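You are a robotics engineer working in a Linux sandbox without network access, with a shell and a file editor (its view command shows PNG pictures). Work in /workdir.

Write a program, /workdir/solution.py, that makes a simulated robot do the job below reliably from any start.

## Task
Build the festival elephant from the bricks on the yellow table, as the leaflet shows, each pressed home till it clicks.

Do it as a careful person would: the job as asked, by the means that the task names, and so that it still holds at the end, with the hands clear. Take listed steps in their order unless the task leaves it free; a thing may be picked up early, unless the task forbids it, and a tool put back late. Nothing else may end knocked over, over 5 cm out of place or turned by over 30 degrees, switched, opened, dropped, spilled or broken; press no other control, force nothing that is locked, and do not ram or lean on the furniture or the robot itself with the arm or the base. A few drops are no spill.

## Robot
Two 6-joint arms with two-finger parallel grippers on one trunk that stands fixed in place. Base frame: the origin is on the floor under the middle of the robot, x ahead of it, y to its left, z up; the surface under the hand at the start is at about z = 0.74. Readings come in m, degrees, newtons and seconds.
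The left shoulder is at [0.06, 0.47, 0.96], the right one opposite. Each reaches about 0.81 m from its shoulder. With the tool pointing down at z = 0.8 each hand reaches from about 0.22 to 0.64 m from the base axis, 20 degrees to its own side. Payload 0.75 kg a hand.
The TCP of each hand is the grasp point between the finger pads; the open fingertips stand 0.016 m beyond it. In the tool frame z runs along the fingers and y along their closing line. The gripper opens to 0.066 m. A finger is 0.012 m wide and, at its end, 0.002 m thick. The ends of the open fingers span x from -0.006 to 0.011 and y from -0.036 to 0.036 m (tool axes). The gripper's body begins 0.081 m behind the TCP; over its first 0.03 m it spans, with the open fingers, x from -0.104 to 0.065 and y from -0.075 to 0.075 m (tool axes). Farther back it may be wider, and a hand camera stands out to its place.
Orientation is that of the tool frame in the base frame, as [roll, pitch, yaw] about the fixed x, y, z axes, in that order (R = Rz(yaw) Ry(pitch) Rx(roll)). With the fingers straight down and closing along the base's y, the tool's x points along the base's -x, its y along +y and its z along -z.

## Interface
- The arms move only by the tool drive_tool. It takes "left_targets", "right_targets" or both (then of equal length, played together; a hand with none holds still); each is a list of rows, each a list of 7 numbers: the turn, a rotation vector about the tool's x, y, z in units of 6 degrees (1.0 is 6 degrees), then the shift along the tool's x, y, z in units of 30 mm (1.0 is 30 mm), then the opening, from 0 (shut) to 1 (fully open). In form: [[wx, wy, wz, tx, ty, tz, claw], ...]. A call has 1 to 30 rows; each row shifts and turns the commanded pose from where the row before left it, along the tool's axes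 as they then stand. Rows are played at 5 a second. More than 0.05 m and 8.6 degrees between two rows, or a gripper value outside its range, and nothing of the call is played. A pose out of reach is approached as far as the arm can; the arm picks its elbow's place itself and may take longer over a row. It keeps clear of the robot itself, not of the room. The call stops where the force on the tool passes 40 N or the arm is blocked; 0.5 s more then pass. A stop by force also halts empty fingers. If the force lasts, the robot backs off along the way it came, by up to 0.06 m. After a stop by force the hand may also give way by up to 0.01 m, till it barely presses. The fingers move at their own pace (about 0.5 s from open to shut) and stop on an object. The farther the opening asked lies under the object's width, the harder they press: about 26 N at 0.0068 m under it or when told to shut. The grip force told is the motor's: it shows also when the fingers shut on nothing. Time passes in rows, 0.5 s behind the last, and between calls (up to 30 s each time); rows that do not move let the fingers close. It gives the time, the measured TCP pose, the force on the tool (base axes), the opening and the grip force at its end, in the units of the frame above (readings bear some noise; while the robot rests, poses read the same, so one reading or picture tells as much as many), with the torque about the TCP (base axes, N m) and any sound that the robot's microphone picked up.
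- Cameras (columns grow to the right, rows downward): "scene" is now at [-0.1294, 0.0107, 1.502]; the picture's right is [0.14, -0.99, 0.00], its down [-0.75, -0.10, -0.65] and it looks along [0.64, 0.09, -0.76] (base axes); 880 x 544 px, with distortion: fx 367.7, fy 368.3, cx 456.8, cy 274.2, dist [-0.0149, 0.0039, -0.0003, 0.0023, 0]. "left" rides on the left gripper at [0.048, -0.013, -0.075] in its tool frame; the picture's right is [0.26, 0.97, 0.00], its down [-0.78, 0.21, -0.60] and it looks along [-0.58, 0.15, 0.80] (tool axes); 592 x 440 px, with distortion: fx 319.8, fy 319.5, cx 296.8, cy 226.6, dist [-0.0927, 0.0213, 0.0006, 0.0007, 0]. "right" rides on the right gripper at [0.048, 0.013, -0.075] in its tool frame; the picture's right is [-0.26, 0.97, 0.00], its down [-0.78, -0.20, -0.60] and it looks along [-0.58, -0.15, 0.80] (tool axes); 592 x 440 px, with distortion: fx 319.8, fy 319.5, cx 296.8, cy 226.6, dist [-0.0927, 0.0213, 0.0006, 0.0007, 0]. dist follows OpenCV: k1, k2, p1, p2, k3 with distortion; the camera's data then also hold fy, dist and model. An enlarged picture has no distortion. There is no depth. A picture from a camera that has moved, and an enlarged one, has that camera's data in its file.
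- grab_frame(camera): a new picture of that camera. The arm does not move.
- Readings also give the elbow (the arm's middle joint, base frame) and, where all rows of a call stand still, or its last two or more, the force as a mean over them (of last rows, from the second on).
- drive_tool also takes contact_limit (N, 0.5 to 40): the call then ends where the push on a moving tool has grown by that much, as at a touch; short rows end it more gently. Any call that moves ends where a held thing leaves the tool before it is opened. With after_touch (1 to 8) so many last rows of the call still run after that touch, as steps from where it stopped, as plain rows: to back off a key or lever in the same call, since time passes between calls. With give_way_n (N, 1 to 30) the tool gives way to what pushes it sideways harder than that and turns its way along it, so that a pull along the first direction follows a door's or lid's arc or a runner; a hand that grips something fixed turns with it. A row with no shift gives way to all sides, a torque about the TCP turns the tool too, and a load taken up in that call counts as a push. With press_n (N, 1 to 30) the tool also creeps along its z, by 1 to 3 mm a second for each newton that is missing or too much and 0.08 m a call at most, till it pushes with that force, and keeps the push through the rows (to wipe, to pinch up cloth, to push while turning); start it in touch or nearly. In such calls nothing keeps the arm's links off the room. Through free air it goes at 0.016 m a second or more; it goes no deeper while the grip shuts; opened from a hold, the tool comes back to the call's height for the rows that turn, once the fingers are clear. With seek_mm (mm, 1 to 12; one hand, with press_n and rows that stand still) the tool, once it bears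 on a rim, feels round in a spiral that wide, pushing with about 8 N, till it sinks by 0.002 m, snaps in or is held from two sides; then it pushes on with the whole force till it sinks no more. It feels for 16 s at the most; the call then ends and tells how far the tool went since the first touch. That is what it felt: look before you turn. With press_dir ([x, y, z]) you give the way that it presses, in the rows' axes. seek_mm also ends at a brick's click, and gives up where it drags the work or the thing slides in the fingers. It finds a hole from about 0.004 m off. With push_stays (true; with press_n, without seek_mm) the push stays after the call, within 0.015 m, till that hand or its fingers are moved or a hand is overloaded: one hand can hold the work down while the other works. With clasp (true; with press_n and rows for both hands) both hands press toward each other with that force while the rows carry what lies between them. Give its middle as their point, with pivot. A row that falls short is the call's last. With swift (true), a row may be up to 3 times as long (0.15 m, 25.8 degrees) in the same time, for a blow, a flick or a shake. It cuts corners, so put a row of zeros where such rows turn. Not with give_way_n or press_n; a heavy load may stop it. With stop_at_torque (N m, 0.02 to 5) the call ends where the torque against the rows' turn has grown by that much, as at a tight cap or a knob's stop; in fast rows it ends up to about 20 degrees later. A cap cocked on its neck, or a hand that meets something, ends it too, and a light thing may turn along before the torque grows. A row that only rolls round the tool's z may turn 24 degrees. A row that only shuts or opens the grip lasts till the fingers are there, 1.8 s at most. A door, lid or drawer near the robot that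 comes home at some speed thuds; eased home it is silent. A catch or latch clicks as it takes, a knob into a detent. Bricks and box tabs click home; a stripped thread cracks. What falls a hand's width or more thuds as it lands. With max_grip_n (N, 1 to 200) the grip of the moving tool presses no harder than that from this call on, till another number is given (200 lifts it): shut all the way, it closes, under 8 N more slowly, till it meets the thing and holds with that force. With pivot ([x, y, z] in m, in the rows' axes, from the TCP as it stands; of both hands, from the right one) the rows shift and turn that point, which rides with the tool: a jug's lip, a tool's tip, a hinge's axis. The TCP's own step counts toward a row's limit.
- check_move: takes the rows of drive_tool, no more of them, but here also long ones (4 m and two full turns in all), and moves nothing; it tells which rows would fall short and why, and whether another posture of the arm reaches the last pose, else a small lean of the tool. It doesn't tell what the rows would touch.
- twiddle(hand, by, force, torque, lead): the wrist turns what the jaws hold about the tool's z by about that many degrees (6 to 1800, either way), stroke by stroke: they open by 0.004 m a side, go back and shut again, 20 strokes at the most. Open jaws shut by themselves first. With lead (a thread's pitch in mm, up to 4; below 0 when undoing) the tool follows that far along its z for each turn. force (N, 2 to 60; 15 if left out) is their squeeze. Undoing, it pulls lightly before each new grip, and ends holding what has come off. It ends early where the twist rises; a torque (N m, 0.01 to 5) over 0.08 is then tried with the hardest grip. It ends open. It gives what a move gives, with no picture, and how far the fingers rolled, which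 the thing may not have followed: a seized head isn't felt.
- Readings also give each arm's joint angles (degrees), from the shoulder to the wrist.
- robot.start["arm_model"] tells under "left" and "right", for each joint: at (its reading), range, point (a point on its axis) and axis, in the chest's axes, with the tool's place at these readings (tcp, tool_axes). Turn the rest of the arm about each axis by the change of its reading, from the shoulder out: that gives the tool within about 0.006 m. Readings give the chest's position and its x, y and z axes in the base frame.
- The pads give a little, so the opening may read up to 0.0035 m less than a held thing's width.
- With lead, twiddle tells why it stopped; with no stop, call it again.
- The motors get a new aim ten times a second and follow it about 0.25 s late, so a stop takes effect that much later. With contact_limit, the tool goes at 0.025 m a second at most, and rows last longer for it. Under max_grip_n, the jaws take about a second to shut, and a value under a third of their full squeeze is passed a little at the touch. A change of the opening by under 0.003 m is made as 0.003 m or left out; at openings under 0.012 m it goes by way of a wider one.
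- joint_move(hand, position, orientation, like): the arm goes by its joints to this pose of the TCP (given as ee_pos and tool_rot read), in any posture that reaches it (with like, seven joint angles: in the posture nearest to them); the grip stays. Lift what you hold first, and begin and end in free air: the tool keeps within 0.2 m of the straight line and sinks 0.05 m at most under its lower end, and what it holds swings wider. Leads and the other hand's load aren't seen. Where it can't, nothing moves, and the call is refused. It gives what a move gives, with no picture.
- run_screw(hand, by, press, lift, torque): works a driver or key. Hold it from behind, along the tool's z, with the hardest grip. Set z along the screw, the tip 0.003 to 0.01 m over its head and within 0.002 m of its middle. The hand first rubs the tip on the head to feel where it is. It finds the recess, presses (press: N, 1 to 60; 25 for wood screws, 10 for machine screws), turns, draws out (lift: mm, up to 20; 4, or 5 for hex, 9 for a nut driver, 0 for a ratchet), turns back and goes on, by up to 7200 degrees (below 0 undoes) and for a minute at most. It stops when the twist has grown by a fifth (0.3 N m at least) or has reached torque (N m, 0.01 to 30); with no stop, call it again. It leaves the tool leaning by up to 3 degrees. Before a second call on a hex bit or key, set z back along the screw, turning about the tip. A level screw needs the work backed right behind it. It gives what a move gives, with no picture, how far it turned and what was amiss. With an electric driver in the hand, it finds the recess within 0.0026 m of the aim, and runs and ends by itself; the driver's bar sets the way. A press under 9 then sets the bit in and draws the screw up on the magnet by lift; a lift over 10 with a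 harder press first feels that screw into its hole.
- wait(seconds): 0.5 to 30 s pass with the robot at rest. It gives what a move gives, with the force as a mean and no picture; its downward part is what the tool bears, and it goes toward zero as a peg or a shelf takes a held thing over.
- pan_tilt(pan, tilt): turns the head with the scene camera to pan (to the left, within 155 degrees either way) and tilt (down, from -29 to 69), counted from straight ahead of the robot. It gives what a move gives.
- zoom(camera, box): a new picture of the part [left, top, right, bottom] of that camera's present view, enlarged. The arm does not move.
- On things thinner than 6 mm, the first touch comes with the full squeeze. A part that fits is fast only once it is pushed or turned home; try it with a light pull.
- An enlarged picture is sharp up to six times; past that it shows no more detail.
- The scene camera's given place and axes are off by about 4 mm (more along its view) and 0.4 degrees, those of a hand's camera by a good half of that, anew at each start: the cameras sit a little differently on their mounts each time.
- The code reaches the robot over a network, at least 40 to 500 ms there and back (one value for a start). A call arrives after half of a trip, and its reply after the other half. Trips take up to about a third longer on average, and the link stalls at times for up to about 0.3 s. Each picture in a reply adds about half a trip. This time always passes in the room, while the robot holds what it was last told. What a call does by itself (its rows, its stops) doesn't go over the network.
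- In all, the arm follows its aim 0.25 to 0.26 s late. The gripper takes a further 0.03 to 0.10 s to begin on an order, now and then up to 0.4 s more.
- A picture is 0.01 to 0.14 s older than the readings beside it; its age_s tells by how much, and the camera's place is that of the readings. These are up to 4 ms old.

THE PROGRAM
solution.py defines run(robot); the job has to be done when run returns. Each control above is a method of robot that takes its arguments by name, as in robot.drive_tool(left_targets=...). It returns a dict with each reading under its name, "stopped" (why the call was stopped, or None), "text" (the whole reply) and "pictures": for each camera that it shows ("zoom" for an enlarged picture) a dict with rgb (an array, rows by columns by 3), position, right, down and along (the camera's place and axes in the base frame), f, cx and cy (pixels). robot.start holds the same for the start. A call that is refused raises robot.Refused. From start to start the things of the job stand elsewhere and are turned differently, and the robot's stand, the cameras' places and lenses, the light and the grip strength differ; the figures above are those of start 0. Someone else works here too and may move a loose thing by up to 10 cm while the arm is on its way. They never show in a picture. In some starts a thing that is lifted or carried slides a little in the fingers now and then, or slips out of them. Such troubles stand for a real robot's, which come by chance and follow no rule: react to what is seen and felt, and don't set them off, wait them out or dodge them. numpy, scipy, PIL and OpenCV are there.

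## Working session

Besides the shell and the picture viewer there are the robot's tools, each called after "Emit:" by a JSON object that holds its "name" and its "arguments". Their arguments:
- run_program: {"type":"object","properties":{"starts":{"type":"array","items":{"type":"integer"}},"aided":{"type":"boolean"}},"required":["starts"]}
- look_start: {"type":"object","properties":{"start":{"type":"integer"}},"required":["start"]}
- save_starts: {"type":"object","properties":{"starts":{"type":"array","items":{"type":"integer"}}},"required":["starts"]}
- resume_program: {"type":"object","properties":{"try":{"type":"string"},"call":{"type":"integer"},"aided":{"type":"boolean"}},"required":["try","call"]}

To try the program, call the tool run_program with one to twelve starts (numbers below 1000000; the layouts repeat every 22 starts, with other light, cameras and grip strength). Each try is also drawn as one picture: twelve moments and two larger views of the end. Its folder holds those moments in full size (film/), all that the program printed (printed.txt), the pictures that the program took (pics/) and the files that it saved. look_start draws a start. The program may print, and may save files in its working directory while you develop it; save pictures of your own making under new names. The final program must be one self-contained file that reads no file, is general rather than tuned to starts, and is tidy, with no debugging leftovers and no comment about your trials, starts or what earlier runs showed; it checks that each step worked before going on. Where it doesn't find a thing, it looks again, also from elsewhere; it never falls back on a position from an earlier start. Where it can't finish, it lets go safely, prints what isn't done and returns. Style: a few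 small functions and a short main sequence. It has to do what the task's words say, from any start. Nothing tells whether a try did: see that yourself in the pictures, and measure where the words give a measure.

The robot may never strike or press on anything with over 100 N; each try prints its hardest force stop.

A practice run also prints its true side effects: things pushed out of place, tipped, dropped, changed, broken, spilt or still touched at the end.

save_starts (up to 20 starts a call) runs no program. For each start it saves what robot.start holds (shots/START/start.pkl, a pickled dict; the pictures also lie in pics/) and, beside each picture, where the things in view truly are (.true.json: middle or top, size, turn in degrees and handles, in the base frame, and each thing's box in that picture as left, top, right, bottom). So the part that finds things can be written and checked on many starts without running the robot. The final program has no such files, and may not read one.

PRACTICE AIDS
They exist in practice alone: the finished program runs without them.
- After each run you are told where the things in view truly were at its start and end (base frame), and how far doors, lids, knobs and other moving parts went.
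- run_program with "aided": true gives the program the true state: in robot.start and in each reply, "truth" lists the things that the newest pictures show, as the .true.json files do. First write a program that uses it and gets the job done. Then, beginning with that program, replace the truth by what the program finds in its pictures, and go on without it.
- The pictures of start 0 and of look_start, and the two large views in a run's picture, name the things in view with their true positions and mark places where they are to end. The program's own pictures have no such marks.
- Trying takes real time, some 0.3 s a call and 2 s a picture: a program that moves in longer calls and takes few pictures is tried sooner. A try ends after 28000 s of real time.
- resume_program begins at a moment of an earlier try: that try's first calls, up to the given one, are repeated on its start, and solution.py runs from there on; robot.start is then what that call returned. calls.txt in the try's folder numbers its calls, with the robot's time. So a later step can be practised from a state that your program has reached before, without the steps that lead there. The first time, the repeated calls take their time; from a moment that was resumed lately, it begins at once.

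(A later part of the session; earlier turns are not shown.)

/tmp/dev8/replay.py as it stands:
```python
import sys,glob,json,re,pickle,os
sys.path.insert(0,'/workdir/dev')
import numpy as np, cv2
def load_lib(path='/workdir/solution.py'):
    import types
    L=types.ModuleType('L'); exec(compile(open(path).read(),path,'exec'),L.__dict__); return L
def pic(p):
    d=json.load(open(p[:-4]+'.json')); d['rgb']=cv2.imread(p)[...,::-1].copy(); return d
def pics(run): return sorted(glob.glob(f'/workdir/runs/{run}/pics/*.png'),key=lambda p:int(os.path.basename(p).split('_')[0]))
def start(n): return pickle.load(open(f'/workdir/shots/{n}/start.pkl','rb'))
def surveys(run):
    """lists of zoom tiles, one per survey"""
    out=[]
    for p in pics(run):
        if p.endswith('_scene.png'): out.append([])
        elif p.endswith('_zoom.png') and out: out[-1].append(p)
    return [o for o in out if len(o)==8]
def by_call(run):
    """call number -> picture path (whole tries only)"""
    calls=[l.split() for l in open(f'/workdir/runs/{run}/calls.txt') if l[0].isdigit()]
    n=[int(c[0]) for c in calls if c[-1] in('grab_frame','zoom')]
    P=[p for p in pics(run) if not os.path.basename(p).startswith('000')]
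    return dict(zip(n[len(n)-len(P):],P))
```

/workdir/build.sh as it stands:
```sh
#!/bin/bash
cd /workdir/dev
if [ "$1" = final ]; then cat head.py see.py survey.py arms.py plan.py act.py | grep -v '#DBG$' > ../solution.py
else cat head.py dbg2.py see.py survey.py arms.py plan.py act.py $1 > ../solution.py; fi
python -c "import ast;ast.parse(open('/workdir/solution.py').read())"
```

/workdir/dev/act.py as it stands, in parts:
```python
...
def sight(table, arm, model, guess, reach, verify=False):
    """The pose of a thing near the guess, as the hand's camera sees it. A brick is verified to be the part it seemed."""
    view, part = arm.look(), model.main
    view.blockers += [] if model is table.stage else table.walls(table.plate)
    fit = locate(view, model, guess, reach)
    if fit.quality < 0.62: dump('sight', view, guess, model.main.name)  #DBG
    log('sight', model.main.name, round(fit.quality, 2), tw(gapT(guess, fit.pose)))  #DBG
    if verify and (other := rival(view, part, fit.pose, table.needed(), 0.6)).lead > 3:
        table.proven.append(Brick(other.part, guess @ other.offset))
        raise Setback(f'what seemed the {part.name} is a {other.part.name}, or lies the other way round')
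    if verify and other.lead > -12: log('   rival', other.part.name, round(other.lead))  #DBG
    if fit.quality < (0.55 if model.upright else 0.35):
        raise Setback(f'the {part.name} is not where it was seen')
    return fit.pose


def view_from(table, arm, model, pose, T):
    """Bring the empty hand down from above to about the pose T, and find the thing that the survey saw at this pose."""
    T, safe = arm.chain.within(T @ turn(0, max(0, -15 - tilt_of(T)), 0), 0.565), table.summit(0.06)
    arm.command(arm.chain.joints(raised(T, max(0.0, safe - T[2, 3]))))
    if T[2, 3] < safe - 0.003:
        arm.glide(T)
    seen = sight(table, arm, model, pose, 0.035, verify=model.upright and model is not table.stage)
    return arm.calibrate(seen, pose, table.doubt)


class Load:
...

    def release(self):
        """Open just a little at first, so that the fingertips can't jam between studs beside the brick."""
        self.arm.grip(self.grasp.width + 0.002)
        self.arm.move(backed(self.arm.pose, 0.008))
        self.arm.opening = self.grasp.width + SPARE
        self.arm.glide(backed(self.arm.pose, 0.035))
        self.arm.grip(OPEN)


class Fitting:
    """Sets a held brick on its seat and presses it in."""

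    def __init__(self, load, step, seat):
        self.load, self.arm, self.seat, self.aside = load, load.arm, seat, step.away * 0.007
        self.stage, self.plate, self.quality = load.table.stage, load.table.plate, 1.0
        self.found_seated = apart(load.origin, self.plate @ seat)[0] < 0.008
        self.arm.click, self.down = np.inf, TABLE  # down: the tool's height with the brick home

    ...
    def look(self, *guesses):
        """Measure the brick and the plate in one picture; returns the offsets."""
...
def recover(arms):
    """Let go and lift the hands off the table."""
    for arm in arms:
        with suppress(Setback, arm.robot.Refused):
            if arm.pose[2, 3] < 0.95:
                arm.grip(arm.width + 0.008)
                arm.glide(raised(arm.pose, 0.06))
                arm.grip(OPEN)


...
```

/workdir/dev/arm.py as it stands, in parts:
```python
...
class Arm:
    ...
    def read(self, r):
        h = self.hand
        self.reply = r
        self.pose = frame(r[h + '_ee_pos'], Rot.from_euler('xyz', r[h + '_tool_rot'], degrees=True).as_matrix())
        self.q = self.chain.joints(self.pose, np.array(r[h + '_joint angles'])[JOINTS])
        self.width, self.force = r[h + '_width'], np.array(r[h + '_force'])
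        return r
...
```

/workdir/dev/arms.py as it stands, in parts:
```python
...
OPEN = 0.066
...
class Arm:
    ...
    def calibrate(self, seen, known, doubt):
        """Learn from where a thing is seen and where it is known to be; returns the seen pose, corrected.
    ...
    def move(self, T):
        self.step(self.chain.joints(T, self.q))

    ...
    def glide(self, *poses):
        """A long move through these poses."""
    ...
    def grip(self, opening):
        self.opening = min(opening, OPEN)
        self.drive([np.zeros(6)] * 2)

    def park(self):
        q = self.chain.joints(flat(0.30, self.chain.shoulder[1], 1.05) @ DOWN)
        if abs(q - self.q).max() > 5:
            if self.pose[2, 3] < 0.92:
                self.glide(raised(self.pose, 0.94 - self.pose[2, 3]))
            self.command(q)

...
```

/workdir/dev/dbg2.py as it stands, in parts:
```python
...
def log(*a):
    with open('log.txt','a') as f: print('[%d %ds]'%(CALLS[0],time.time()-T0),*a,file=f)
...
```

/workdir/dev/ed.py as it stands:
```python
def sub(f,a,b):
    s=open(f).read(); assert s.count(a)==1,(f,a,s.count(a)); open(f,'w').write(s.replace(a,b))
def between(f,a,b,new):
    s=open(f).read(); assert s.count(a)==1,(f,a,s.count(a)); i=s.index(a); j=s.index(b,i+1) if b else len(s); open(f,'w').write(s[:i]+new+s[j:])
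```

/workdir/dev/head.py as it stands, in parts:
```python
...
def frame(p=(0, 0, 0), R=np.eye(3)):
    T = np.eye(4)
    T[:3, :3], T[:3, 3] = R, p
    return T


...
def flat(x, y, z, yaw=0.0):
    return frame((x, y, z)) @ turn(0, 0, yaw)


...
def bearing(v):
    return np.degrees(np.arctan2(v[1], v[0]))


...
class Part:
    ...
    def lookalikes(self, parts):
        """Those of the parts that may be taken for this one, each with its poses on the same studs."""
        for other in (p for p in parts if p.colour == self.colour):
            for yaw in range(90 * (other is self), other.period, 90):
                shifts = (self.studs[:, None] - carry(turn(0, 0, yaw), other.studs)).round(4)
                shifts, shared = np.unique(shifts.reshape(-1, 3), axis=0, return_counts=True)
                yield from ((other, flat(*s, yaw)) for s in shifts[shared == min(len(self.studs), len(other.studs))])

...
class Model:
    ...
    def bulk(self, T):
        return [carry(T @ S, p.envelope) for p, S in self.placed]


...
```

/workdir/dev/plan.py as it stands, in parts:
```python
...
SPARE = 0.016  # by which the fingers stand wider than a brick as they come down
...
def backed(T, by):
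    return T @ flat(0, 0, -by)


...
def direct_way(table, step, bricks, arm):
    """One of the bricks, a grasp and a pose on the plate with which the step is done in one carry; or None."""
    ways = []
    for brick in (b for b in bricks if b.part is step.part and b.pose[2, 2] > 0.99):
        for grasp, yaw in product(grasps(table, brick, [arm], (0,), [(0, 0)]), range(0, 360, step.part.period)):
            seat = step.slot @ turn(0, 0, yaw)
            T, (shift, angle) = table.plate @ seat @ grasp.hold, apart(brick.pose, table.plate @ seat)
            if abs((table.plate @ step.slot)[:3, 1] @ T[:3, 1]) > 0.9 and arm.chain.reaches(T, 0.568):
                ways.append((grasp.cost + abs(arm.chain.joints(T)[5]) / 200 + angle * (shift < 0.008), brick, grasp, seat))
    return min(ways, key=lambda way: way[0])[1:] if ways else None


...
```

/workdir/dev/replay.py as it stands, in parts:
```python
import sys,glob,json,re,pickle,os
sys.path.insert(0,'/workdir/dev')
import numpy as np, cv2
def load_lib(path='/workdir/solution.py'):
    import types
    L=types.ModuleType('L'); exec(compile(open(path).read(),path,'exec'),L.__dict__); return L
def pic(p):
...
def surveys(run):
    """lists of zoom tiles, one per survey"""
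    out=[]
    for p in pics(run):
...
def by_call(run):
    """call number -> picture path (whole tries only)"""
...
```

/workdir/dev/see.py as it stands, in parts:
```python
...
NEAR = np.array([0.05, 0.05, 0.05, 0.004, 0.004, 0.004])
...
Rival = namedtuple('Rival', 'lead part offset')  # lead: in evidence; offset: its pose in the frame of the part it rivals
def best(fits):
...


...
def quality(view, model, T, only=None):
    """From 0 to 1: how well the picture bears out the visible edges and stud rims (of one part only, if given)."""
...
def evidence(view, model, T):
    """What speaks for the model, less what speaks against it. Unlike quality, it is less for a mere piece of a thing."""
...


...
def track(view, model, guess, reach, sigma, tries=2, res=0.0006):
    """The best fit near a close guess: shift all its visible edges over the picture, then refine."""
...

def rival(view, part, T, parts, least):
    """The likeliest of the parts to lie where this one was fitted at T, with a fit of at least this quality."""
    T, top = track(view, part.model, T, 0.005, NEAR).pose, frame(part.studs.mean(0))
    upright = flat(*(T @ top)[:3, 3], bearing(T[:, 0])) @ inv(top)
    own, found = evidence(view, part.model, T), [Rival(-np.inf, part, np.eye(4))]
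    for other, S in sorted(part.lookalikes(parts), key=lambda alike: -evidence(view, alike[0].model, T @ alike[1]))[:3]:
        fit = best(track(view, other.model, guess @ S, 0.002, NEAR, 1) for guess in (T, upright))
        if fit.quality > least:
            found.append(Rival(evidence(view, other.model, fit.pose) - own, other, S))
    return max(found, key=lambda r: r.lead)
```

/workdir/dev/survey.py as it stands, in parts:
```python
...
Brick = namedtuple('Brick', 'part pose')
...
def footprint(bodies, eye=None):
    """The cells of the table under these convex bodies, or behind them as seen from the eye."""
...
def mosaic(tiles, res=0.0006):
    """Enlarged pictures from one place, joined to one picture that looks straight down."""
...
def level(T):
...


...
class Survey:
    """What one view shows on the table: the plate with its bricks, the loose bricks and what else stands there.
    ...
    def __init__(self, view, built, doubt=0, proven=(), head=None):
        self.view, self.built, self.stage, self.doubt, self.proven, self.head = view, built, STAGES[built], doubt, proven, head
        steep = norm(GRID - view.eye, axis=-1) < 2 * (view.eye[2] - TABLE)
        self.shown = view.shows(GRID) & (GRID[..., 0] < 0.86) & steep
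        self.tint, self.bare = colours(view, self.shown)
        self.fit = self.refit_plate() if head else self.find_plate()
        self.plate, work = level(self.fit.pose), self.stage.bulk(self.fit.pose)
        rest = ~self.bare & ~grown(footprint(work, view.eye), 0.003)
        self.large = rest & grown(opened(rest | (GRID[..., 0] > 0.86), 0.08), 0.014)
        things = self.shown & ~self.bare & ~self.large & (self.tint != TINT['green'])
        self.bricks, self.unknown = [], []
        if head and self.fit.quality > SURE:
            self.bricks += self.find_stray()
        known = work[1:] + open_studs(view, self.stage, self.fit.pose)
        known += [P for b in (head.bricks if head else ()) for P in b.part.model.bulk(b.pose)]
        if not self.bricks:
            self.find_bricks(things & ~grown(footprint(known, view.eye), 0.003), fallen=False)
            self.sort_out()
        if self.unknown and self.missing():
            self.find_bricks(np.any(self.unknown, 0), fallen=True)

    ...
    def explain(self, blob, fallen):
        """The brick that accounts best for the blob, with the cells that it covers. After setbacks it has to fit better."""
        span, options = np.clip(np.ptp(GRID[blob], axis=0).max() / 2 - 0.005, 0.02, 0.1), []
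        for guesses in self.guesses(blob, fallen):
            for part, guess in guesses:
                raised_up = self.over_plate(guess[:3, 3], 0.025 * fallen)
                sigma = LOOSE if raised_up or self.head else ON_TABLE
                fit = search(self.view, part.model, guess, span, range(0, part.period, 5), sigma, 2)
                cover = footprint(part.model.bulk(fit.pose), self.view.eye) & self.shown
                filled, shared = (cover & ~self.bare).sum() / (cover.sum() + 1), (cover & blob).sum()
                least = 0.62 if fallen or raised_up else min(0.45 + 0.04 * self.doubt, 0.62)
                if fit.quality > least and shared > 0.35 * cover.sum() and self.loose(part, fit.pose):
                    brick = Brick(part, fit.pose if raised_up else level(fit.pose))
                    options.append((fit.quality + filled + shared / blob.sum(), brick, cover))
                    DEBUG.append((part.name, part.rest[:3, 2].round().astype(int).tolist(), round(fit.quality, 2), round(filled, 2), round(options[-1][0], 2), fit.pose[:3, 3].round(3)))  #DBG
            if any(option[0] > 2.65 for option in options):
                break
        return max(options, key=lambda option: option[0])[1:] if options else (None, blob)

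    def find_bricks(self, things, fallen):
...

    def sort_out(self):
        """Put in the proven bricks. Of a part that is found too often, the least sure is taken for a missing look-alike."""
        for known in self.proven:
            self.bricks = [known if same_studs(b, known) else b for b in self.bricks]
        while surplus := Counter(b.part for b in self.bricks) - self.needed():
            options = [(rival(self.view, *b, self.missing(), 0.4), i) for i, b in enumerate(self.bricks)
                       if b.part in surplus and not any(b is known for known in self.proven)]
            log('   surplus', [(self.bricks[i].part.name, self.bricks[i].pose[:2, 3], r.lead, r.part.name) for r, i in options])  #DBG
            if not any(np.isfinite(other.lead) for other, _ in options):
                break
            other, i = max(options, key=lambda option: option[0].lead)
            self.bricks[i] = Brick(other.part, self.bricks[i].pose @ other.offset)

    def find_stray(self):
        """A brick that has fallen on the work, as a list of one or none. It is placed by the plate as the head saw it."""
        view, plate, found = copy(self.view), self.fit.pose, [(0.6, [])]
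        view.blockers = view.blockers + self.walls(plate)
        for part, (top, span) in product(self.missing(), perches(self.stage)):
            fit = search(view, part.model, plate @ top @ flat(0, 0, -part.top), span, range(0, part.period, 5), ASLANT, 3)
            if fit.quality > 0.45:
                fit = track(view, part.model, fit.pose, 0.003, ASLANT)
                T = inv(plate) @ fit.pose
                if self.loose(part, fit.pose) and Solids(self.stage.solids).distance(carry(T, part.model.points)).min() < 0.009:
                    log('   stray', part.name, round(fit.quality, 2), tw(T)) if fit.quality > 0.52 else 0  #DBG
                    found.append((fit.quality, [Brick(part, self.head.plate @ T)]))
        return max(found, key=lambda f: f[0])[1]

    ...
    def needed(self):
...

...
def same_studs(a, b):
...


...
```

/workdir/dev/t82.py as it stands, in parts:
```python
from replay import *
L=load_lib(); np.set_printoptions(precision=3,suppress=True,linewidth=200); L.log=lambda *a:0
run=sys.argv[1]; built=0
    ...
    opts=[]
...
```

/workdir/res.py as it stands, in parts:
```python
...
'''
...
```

```bash
cd /workdir/dev && sed -i 's/L.log=lambda \*a:0/L.log=print/' t82.py && python t82.py 059_start20 2>&1 | cut -c1-330 | head -30
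```

```text
   surplus [('grey 2x2', array([0.541, 0.29 ]), np.float32(-58.06411), 'grey slope'), ('grey 2x2', array([ 0.462, -0.065]), np.float32(-49.449745), 'grey slope')]
005_ 1 slope[ .462 -.065] y-172 {slope .56 .61 1.84; 1x2 .74 .91 2.31;} | slope[.507 .186] y-45 {slope .76 .97 2.72; 1x2 .68 .96 2.30;} | 1x2[.617 .028] y159 {slope .64 .79 2.42; 1x2 .76 .93 2.68;}
   surplus [('grey 2x2', array([0.541, 0.29 ]), np.float32(-57.428818), 'grey slope'), ('grey 2x2', array([ 0.462, -0.065]), np.float32(-48.034676), 'grey slope')]
   surplus [('grey 1x2', array([ 0.454, -0.066]), -inf, 'grey 1x2'), ('grey 1x2', array([0.617, 0.028]), -inf, 'grey 1x2'), ('grey 1x2', array([ 0.47 , -0.064]), -inf, 'grey 1x2')]
034_ 1 slope[ .462 -.065] y-172 {slope .56 .61 1.84; 1x2 .74 .91 2.31;} | slope[.507 .186] y-45 {slope .76 .97 2.71; 1x2 .68 .96 2.30;} | 1x2[.617 .028] y159 {slope .65 .79 2.43; 1x2 .77 .93 2.69;}
   surplus [('grey 2x2', array([0.541, 0.29 ]), np.float32(-57.407898), 'grey slope'), ('grey 2x2', array([ 0.462, -0.065]), np.float32(-48.02466), 'grey slope'), ('grey 1x2', array([0.534, 0.386]), np.float32(10.783371), 'grey slope'), ('grey 1x2', array([0.617, 0.028]), np.float32(-19.098408), 'grey slope')]
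   surplus [('grey 2x2', array([0.541, 0.29 ]), np.float32(-57.407898), 'grey slope'), ('grey 2x2', array([ 0.462, -0.065]), np.float32(-48.02466), 'grey slope')]
   surplus [('grey 1x2', array([ 0.455, -0.066]), np.float32(0.5429001), 'grey slope'), ('grey 1x2', array([0.534, 0.386]), np.float32(10.783371), 'grey slope'), ('grey 1x2', array([0.617, 0.028]), np.float32(-19.098408), 'grey slope'), ('grey 1x2', array([ 0.47 , -0.064]), np.float32(24.132053), 'grey slope')]
   surplus [('grey 1x2', array([ 0.455, -0.066]), -inf, 'grey 1x2'), ('grey 1x2', array([0.534, 0.386]), -inf, 'grey 1x2'), ('grey 1x2', array([0.617, 0.028]), -inf, 'grey 1x2')]
063_ 1 slope[ .462 -.065] y-172 {slope .56 .62 1.84; 1x2 .73 .91 2.30;} | slope[.541 .389] y19 {slope .67 .91 2.56; 1x2 .70 .94 2.58;} | 1x2[.617 .028] y159 {slope .65 .79 2.42; 1x2 .76 .92 2.69;}
   surplus [('grey 2x2', array([0.541, 0.29 ]), np.float32(-57.622242), 'grey slope'), ('grey 2x2', array([ 0.462, -0.065]), np.float32(-49.812866), 'grey slope'), ('grey 1x2', array([0.533, 0.386]), np.float32(9.028885), 'grey slope'), ('grey 1x2', array([0.617, 0.028]), np.float32(-19.949745), 'grey slope')]
   surplus [('grey 2x2', array([0.541, 0.29 ]), np.float32(-57.622242), 'grey slope'), ('grey 2x2', array([ 0.462, -0.065]), np.float32(-49.812866), 'grey slope')]
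   surplus [('grey 1x2', array([ 0.455, -0.066]), np.float32(-1.0084229), 'grey slope'), ('grey 1x2', array([0.533, 0.386]), np.float32(9.028885), 'grey slope'), ('grey 1x2', array([0.617, 0.028]), np.float32(-19.949745), 'grey slope'), ('grey 1x2', array([ 0.47 , -0.064]), np.float32(21.377827), 'grey slope')]
   surplus [('grey 1x2', array([ 0.455, -0.066]), -inf, 'grey 1x2'), ('grey 1x2', array([0.533, 0.386]), -inf, 'grey 1x2'), ('grey 1x2', array([0.617, 0.028]), -inf, 'grey 1x2')]
086_ 1 slope[ .462 -.065] y-172 {slope .55 .62 1.84; 1x2 .73 .91 2.31;} | slope[.541 .389] y19 {slope .67 .92 2.57; 1x2 .71 .95 2.59;} | 1x2[.617 .028] y159 {slope .64 .79 2.42; 1x2 .76 .93 2.68;}
   surplus [('grey 1x2', array([0.533, 0.386]), np.float32(9.019432), 'grey slope'), ('grey 1x2', array([0.617, 0.028]), np.float32(-20.602543), 'grey slope')]
   surplus [('grey 1x2', array([ 0.454, -0.066]), np.float32(-0.88583755), 'grey slope'), ('grey 1x2', array([0.533, 0.386]), np.float32(9.019432), 'grey slope'), ('grey 1x2', array([0.617, 0.028]), np.float32(-20.602543), 'grey slope'), ('grey 1x2', array([ 0.47 , -0.064]), np.float32(24.312569), 'grey slope')]
   surplus [('grey 1x2', array([ 0.454, -0.066]), np.float32(-0.88583755), 'grey slope'), ('grey 1x2', array([0.533, 0.386]), np.float32(9.019432), 'grey slope'), ('grey 1x2', array([0.617, 0.028]), np.float32(-20.602543), 'grey slope')]
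   surplus [('grey 1x2', array([ 0.454, -0.066]), -inf, 'grey 1x2'), ('grey 1x2', array([0.617, 0.028]), -inf, 'grey 1x2')]
158_ 1 slope[.541 .389] y19 {slope .67 .91 2.57; 1x2 .71 .94 2.59;} | 1x2[.617 .028] y159 {slope .64 .79 2.42; 1x2 .76 .93 2.69;}
178_ 2 slope[ .404 -.084] y17 {slope .67 .94 2.43; 1x2 .73 .96 2.32;} | slope[.541 .389] y19 {slope .67 .91 2.57; 1x2 .70 .94 2.57;} | 1x2[.617 .028] y159 {slope .64 .79 2.42; 1x2 .76 .93 2.68;}
   surplus [('grey 1x2', array([0.276, 0.04 ]), np.float32(7.1421127), 'grey slope'), ('grey 1x2', array([0.617, 0.028]), np.float32(-19.889503), 'grey slope'), ('grey 1x2', array([0.292, 0.042]), np.float32(32.163437), 'grey slope')]
   surplus [('grey 1x2', array([0.276, 0.04 ]), -inf, 'grey 1x2'), ('grey 1x2', array([0.617, 0.028]), -inf, 'grey 1x2')]
   surplus [('grey 2x4', array([ 0.587, -0.103]), np.float32(-133.86066), 'grey slope'), ('grey 2x4', array([ 0.444, -0.376]), np.float32(-158.61032), 'grey slope'), ('grey 1x2', array([0.276, 0.04 ]), np.float32(7.1421127), 'grey slope'), ('grey 1x2', array([0.617, 0.028]), np.float32(-19.889503), 'grey slope'), ('grey 1x2', ar
   surplus [('grey 2x4', array([ 0.587, -0.103]), -inf, 'grey 2x4'), ('grey 2x4', array([ 0.444, -0.376]), -inf, 'grey 2x4'), ('grey 1x2', array([0.276, 0.04 ]), -inf, 'grey 1x2'), ('grey 1x2', array([0.617, 0.028]), -inf, 'grey 1x2')]
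206_ 2 1x2[.276 .04 ] y6 {1x2 .78 .89 2.27; 1x2 .71 1.00 2.63;} | slope[.541 .389] y19 {slope .68 .91 2.58; 1x2 .71 .94 2.58;} | 1x2[.617 .028] y159 {slope .64 .79 2.42; 1x2 .76 .92 2.68;} | slope[.284 .041] y-173 {slope .62 .75 2.05; 1x2 .78 .89 2.27; slope .62 .75 2.37; 1x2 .71 1.00 2.63;}
   surplus [('grey 1x2', array([0.533, 0.386]), np.float32(10.902847), 'grey slope'), ('grey 1x2', array([0.617, 0.028]), np.float32(-20.126541), 'grey slope')]
   surplus [('grey 2x4', array([ 0.587, -0.103]), np.float32(-135.51714), 'grey slope'), ('grey 2x4', array([ 0.444, -0.376]), np.float32(-157.51752), 'grey slope'), ('grey 1x2', array([0.533, 0.386]), np.float32(10.902847), 'grey slope'), ('grey 1x2', array([0.617, 0.028]), np.float32(-20.126541), 'grey slope')]
   surplus [('grey 2x4', array([ 0.587, -0.103]), np.float32(-135.51714), 'grey slope'), ('grey 2x4', array([ 0.444, -0.376]), np.float32(-157.51752), 'grey slope')]
253_ 2 slope[.541 .389] y19 {slope .67 .91 2.57; 1x2 .71 .94 2.58;} | 1x2[.617 .028] y159 {slope .64 .79 2.41; 1x2 .76 .93 2.68;}
```

```bash
cd /workdir/dev && cat > e74.py <<'E'
from ed import *
between('see.py','def rival(',None,'''def rival(view, part, T, parts, least):
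    """The likeliest other of the parts to lie where this one was fitted at T, with a fit of at least this quality."""
    found = [Rival(-np.inf, part, np.eye(4))]
    if part.model.upright:
        top = frame(part.studs.mean(0))
        upright = flat(*(T @ top)[:3, 3], bearing(T[:, 0])) @ inv(top)  # a wrong part may fit best aslant
        for other, S in sorted(part.lookalikes(parts), key=lambda alike: -evidence(view, alike[0].model, T @ alike[1]))[:3]:
            fit = best(track(view, other.model, guess @ S, 0.002, NEAR, 1) for guess in (T, upright))
            if fit.quality > least:
                found.append(Rival(evidence(view, other.model, fit.pose) - evidence(view, part.model, T), other, S))
    return max(found, key=lambda r: r.lead)
''')
sub('survey.py','            self.sort_out()\n','')
between('survey.py','    def sort_out(','    def find_stray(','')
sub('survey.py','''                    brick = Brick(part, fit.pose if raised_up else level(fit.pose))
                    options.append((fit.quality + filled + shared / blob.sum(), brick, cover))
''','''                    options.append((fit.quality + filled + shared / blob.sum(), cover, part, fit.pose, raised_up))
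''')
sub('survey.py','''        return max(options, key=lambda option: option[0])[1:] if options else (None, blob)
''','''        if not options:
            return None, blob
        _, cover, *found = max(options, key=lambda option: option[0])
        brick = self.settle(*found)
        return brick, cover | footprint(brick.part.model.bulk(brick.pose), self.view.eye)

    def settle(self, part, T, raised_up):
        """The brick that was fitted as this part at T. By its edges, or as a hand has proven, it may be a look-alike."""
        other = rival(self.view, part, T, self.needed(), 0.5)
        log('   rival', part.name, T[:2, 3], other.part.name, round(other.lead)) if other.lead > -10 else 0  #DBG
        if other.lead > -8 * (self.doubt % 2):  # after every other setback a close rival has its turn
            part, T = other.part, T @ other.offset
        brick = Brick(part, T if raised_up else level(T))
        return next((known for known in reversed(self.proven) if same_studs(brick, known)), brick)
''')
sub('act.py','''    seen = sight(table, arm, model, pose, 0.035, verify=model.upright and model is not table.stage)
    return arm.calibrate(seen, pose, table.doubt)''','''    return arm.calibrate(sight(table, arm, model, pose, 0.035, verify=True), pose, table.doubt)''')
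sub('act.py',"f'what seemed the {part.name} is a {other.part.name}, or lies the other way round'","f'the {other.part.name} was not made out rightly from afar'")
between('act.py','    def release(self):','class Fitting','''    def release(self):
        self.arm.let_go(self.grasp.width)
        self.arm.glide(backed(self.arm.pose, 0.035))
        self.arm.grip(OPEN)


''')
sub('arms.py','''    def park(self):''','''    def let_go(self, width):
        """Open a little and back off before opening wider. Fingertips that jam between studs come free as they close."""
        self.grip(width + 0.002)
        self.move(backed(self.pose, 0.008))
        for _ in range(4):
            self.grip(width + SPARE)
            if self.width > self.opening - 0.006:
                break
            log('JAM', self.width)  #DBG
            self.grip(width + 0.0005)

    def park(self):''')
sub('act.py','''                arm.grip(arm.width + 0.008)
''','''                arm.let_go(arm.width)
''')
sub('plan.py','[arm], (0,), [(0, 0)])','[arm], (0,), [(0, 0.0015)])')
E
PYTHONPATH=. python e74.py && cd .. && ./build.sh && cd dev && cat > t88.py <<'E'
"""all head surveys of the debug runs again: do the counts hold?"""
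from replay import *
L=load_lib(); np.set_printoptions(precision=3,suppress=True,linewidth=200); L.log=print
for run in sorted(os.listdir('/workdir/runs')):
    if not run.startswith('057') or int(run.split('start')[1])%2!=int(sys.argv[1]): continue
    B=by_call(run); n=0
    for l in open(f'/workdir/runs/{run}/log.txt'):
        m=re.match(r'\[(\d+) \d+s\] SURVEY (\d+) plate q \S+ \[.*?\] (\d+)',l)
        if m and int(m.group(2))<9:
            c=int(m.group(1)); t=L.Survey(L.mosaic([pic(B[k]) for k in range(c-7,c+1)]),int(m.group(2))); n+=1
            s=L.Counter(b.part.upright for b in t.bricks)-t.needed()
            if s or len(t.bricks)!=int(m.group(3)): print(run,c,len(t.bricks),m.group(3),[p.name for p in s])
    print(run,n,flush=True)
E
timeout 560 python t88.py 0 > /tmp/o1 & timeout 560 python t88.py 1 > /tmp/o2; wait; cat /tmp/o1 /tmp/o2
```

```text
057_start444 15
057_start452 16
057_start454 19
057_start456 20
057_start458 23
057_start462 19
057_start441 14
057_start453 18
057_start455 19
057_start457 15
057_start459 19
057_start463 14
```

```bash
cd /workdir && sed -i 's/arm.let_go(arm.width)$/arm.let_go(arm.width + 0.001)/' dev/act.py && cat > dev/r15.py <<'E'
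def go(robot, arms):
    arm = arms[1]
    arm.let_go(0.0326); print(arm.width, open('log.txt').read())
    arm.glide(backed(arm.pose, 0.035)); arm.look()
E
python res.py 1102 dev/r15.py
```

```text
(no output)
```

Emit:
{"name": "resume_program", "arguments": {"try": "059_start1102", "call": 141}}

```text
start 1102: the program ran to its end; ended at 132 s after 8 calls; force stops 0; side effects: none; picture: runs/066_start1102/film.png
truly, at the start (base frame, m): green base plate middle [0.439, -0.247, 0.745], turned -105.0 degrees; grey two-by-two brick middle [0.599, 0.141, 0.752], turned 63.0 degrees; grey two-by-two brick middle [0.577, -0.164, 0.752], turned -54.0 degrees; grey two-by-six brick middle [0.474, 0.311, 0.752], turned 111.0 degrees; grey two-by-two sloped brick middle [0.569, 0.246, 0.752], turned -70.0 degrees; grey one-by-two brick middle [0.359, 0.421, 0.752], turned -140.0 degrees; red two-by-four brick middle [0.497, -0.056, 0.752], turned -106.0 degrees; grey two-by-four brick middle [0.474, 0.073, 0.752], turned -173.0 degrees; pink two-by-four brick middle [0.347, 0.184, 0.752], turned -22.0 degrees; grey two-by-two sloped brick middle [0.389, 0.022, 0.752], turned -11.0 degrees; blue two-by-two brick middle [0.624, 0.255, 0.752], turned 79.0 degrees; orange round brick middle [0.548, 0.055, 0.752], turned -28.0 degrees
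truly, at the end (base frame, m): green base plate middle [0.438, -0.243, 0.745], turned -104.0 degrees; grey two-by-two brick middle [0.442, -0.228, 0.758], turned 76.0 degrees; grey two-by-two brick middle [0.426, -0.29, 0.758], turned -14.0 degrees; grey two-by-six brick middle [0.474, 0.311, 0.752], turned 111.0 degrees; grey two-by-two sloped brick middle [0.569, 0.246, 0.752], turned -70.0 degrees; grey one-by-two brick middle [0.359, 0.421, 0.752], turned -140.0 degrees; red two-by-four brick middle [0.497, -0.056, 0.752], turned -106.0 degrees; grey two-by-four brick middle [0.474, 0.073, 0.752], turned -173.0 degrees; pink two-by-four brick middle [0.347, 0.184, 0.752], turned -22.0 degrees; grey two-by-two sloped brick middle [0.389, 0.022, 0.752], turned -11.0 degrees; blue two-by-two brick middle [0.624, 0.255, 0.752], turned 79.0 degrees; orange round brick middle [0.548, 0.055, 0.752], turned -28.0 degrees
0.049 [4 7s] JAM 0.0348
```

```bash
cd /workdir && ./build.sh && grep -h FINAL runs/05[37]*/log.txt | cut -d' ' -f4- | sed 's/0\././g' && cd dev && cat > t89.py <<'E'
from replay import *
L=load_lib(); L.log=lambda *a:0
for run in sorted(os.listdir('/workdir/runs')):
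    if not run.startswith('059'): continue
    try:
        t=L.Survey(L.mosaic([pic(p) for p in surveys(run)[-1]]),11)
        print(run,round(t.fit.quality,2),[round(float(L.quality(t.view,t.stage,t.fit.pose,k)),2) for k in range(12)])
    except L.Setback as e: print(run,e)
E
python t89.py; sed -n 1,30p sim.py | cut -c1-170
```

```text
[.9, .35, .34, .36, .36, .25, .86, .27, .87, .71, .49, .78]
[.82, .3, .23, .77, .49]
[.88, .34, .33, .37, .39, .36, .8, .32, .85, .71, .51, .8]
[.89, .35, .36, .34, .42, .33, .84, .31, .89, .76, .5, .73]
[.89, .35, .32, .33, .35, .25, .84, .25, .88, .7, .47, .77]
[.9, .4, .45, .41, .0, .0, .73, .31, .88, .78, .5, .73]
[.9, .42, .42, .43, .0, .0, .82, .26, .85, .73, .48, .77]
[.87, .28, .33, .31, .4, .31, .76, .24, .87, .77, .52, .74]
[.89, .34, .28, .28, .45, .33, .6, .2, .89, .74, .53, .79]
[.86, .28, .29, .31, .33, .22, .81, .29, .87, .67, .48, .81]
[.85, .31, .31, .32, .39, .31, .69, .19, .83, .64, .53, .8]
[.86, .35, .34, .35, .39, .28, .83, .29, .88, .7, .49, .76]
[.88, .27, .29, .31, .35, .25, .78, .26, .87, .69, .5, .82]
[.89, .35, .31, .32, .34, .21, .84, .23, .88, .69, .47, .77]
[.9, .31, .34, .34, .36, .24, .82, .29, .88, .72, .49, .81]
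[.9, .31, .33, .31, .38, .34, .74, .24, .85, .69, .51, .8]
[.88, .3, .31, .28, .38, .26, .79, .18, .89, .69, .54, .82]
[.85, .29, .29, .27, .37, .29, .79, .22, .87, .72, .52, .79]
[.86, .31, .29, .28, .38, .28, .71, .18, .87, .67, .53, .78]
[.91, .41, .32, .43, .0, .0, .84, .26, .89, .76, .52, .78]
[.89, .33, .34, .32, .37, .25, .81, .28, .89, .73, .48, .78]
[.88, .33, .29, .28, .41, .26, .7, .14, .89, .69, .58, .8]
[.89, .35, .33, .34, .36, .3, .84, .3, .85, .71, .5, .78]
[.88, .32, .29, .31, .37, .26, .78, .22, .86, .66, .5, .79]
059_start1102 the plate is not to be seen
059_start1103 0.82 [0.87, 0.35, 0.32, 0.35, 0.38, 0.23, 0.82, 0.24, 0.84, 0.69, 0.54, 0.75]
059_start1105 0.87 [0.9, 0.41, 0.44, 0.43, 0.0, 0.0, 0.82, 0.33, 0.83, 0.75, 0.48, 0.79]
059_start1106 0.87 [0.9, 0.42, 0.44, 0.43, 0.0, 0.0, 0.81, 0.29, 0.88, 0.75, 0.46, 0.77]
059_start1107 0.84 [0.89, 0.35, 0.37, 0.36, 0.42, 0.26, 0.82, 0.13, 0.89, 0.78, 0.47, 0.77]
059_start1108 0.82 [0.89, 0.26, 0.28, 0.25, 0.44, 0.28, 0.53, 0.16, 0.89, 0.72, 0.5, 0.8]
059_start1109 0.81 [0.86, 0.29, 0.27, 0.31, 0.32, 0.19, 0.81, 0.29, 0.89, 0.67, 0.47, 0.82]
059_start1110 0.79 [0.87, 0.28, 0.29, 0.27, 0.4, 0.25, 0.65, 0.12, 0.87, 0.68, 0.57, 0.78]
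059_start1111 0.87 [0.91, 0.39, 0.35, 0.35, 0.41, 0.33, 0.86, 0.35, 0.91, 0.75, 0.51, 0.78]
059_start1118 0.79 [0.89, 0.32, 0.28, 0.32, 0.33, 0.23, 0.82, 0.26, 0.79, 0.57, 0.47, 0.72]
059_start20 0.85 [0.9, 0.38, 0.34, 0.39, 0.0, 0.0, 0.82, 0.32, 0.85, 0.59, 0.49, 0.79]
059_start21 0.81 [0.86, 0.0, 0.4, 0.33, 0.46, 0.32, 0.41, 0.21, 0.88, 0.73, 0.35, 0.78]
"""Planner-only simulation on true layouts (N) or reshuffled ones (N:seed)."""
from replay import *
from util import KIND
import time
L=load_lib(); np.set_printoptions(precision=3,suppress=True,linewidth=200)
PARTS={s.part.name:s.part for s in L.LEAFLET}
EYE=np.array([-0.13,0,1.5])
def layout(n):
    th={}
    for f in glob.glob(f'/workdir/shots/{n}/pics/*.true.json'):
        for t in json.load(open(f))['things']: th[(t['name'],tuple(t['centre']))]=t
    bricks=[];leaf=None
    for t in th.values():
        T=L.flat(*t['centre'][:2],L.TABLE,t['yaw'])
        if 'plate' in t['name']: plate=T
        elif 'leaflet' in t['name']: leaf=t
        elif t['name'] in KIND:
            p=PARTS[KIND[t['name']]]
            bricks.append(L.Brick(p,T))
    return plate,bricks,pickle.load(open('/workdir/dev/leaf.pkl','rb'))[n]
class Eye: eye=EYE
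class Fake(L.Survey):
    def __init__(s,W):
        s.view=Eye; s.built=W.built; s.stage=L.STAGES[W.built]; s.doubt=0; s.plate=W.plate; s.bricks=list(W.bricks); s.unknown=[]; s.head=None
        s.shown=W.shown; s.large=W.large
        s.bare=s.shown&~s.large&~L.footprint([P for b in s.bricks for P in b.part.model.bulk(b.pose)]+s.stage.bulk(s.plate),EYE)
class World:
    def __init__(W,spec):
        n,*seed=map(int,spec.split(':')); W.plate,W.bricks,leaf=layout(n); W.built=0; W.rng=np.random.default_rng(seed or [0]); W.n=n
        W.shown=~L.hidden(EYE,L.GRID,[L.PLATFORM])&(L.GRID[...,0]<0.86)
```

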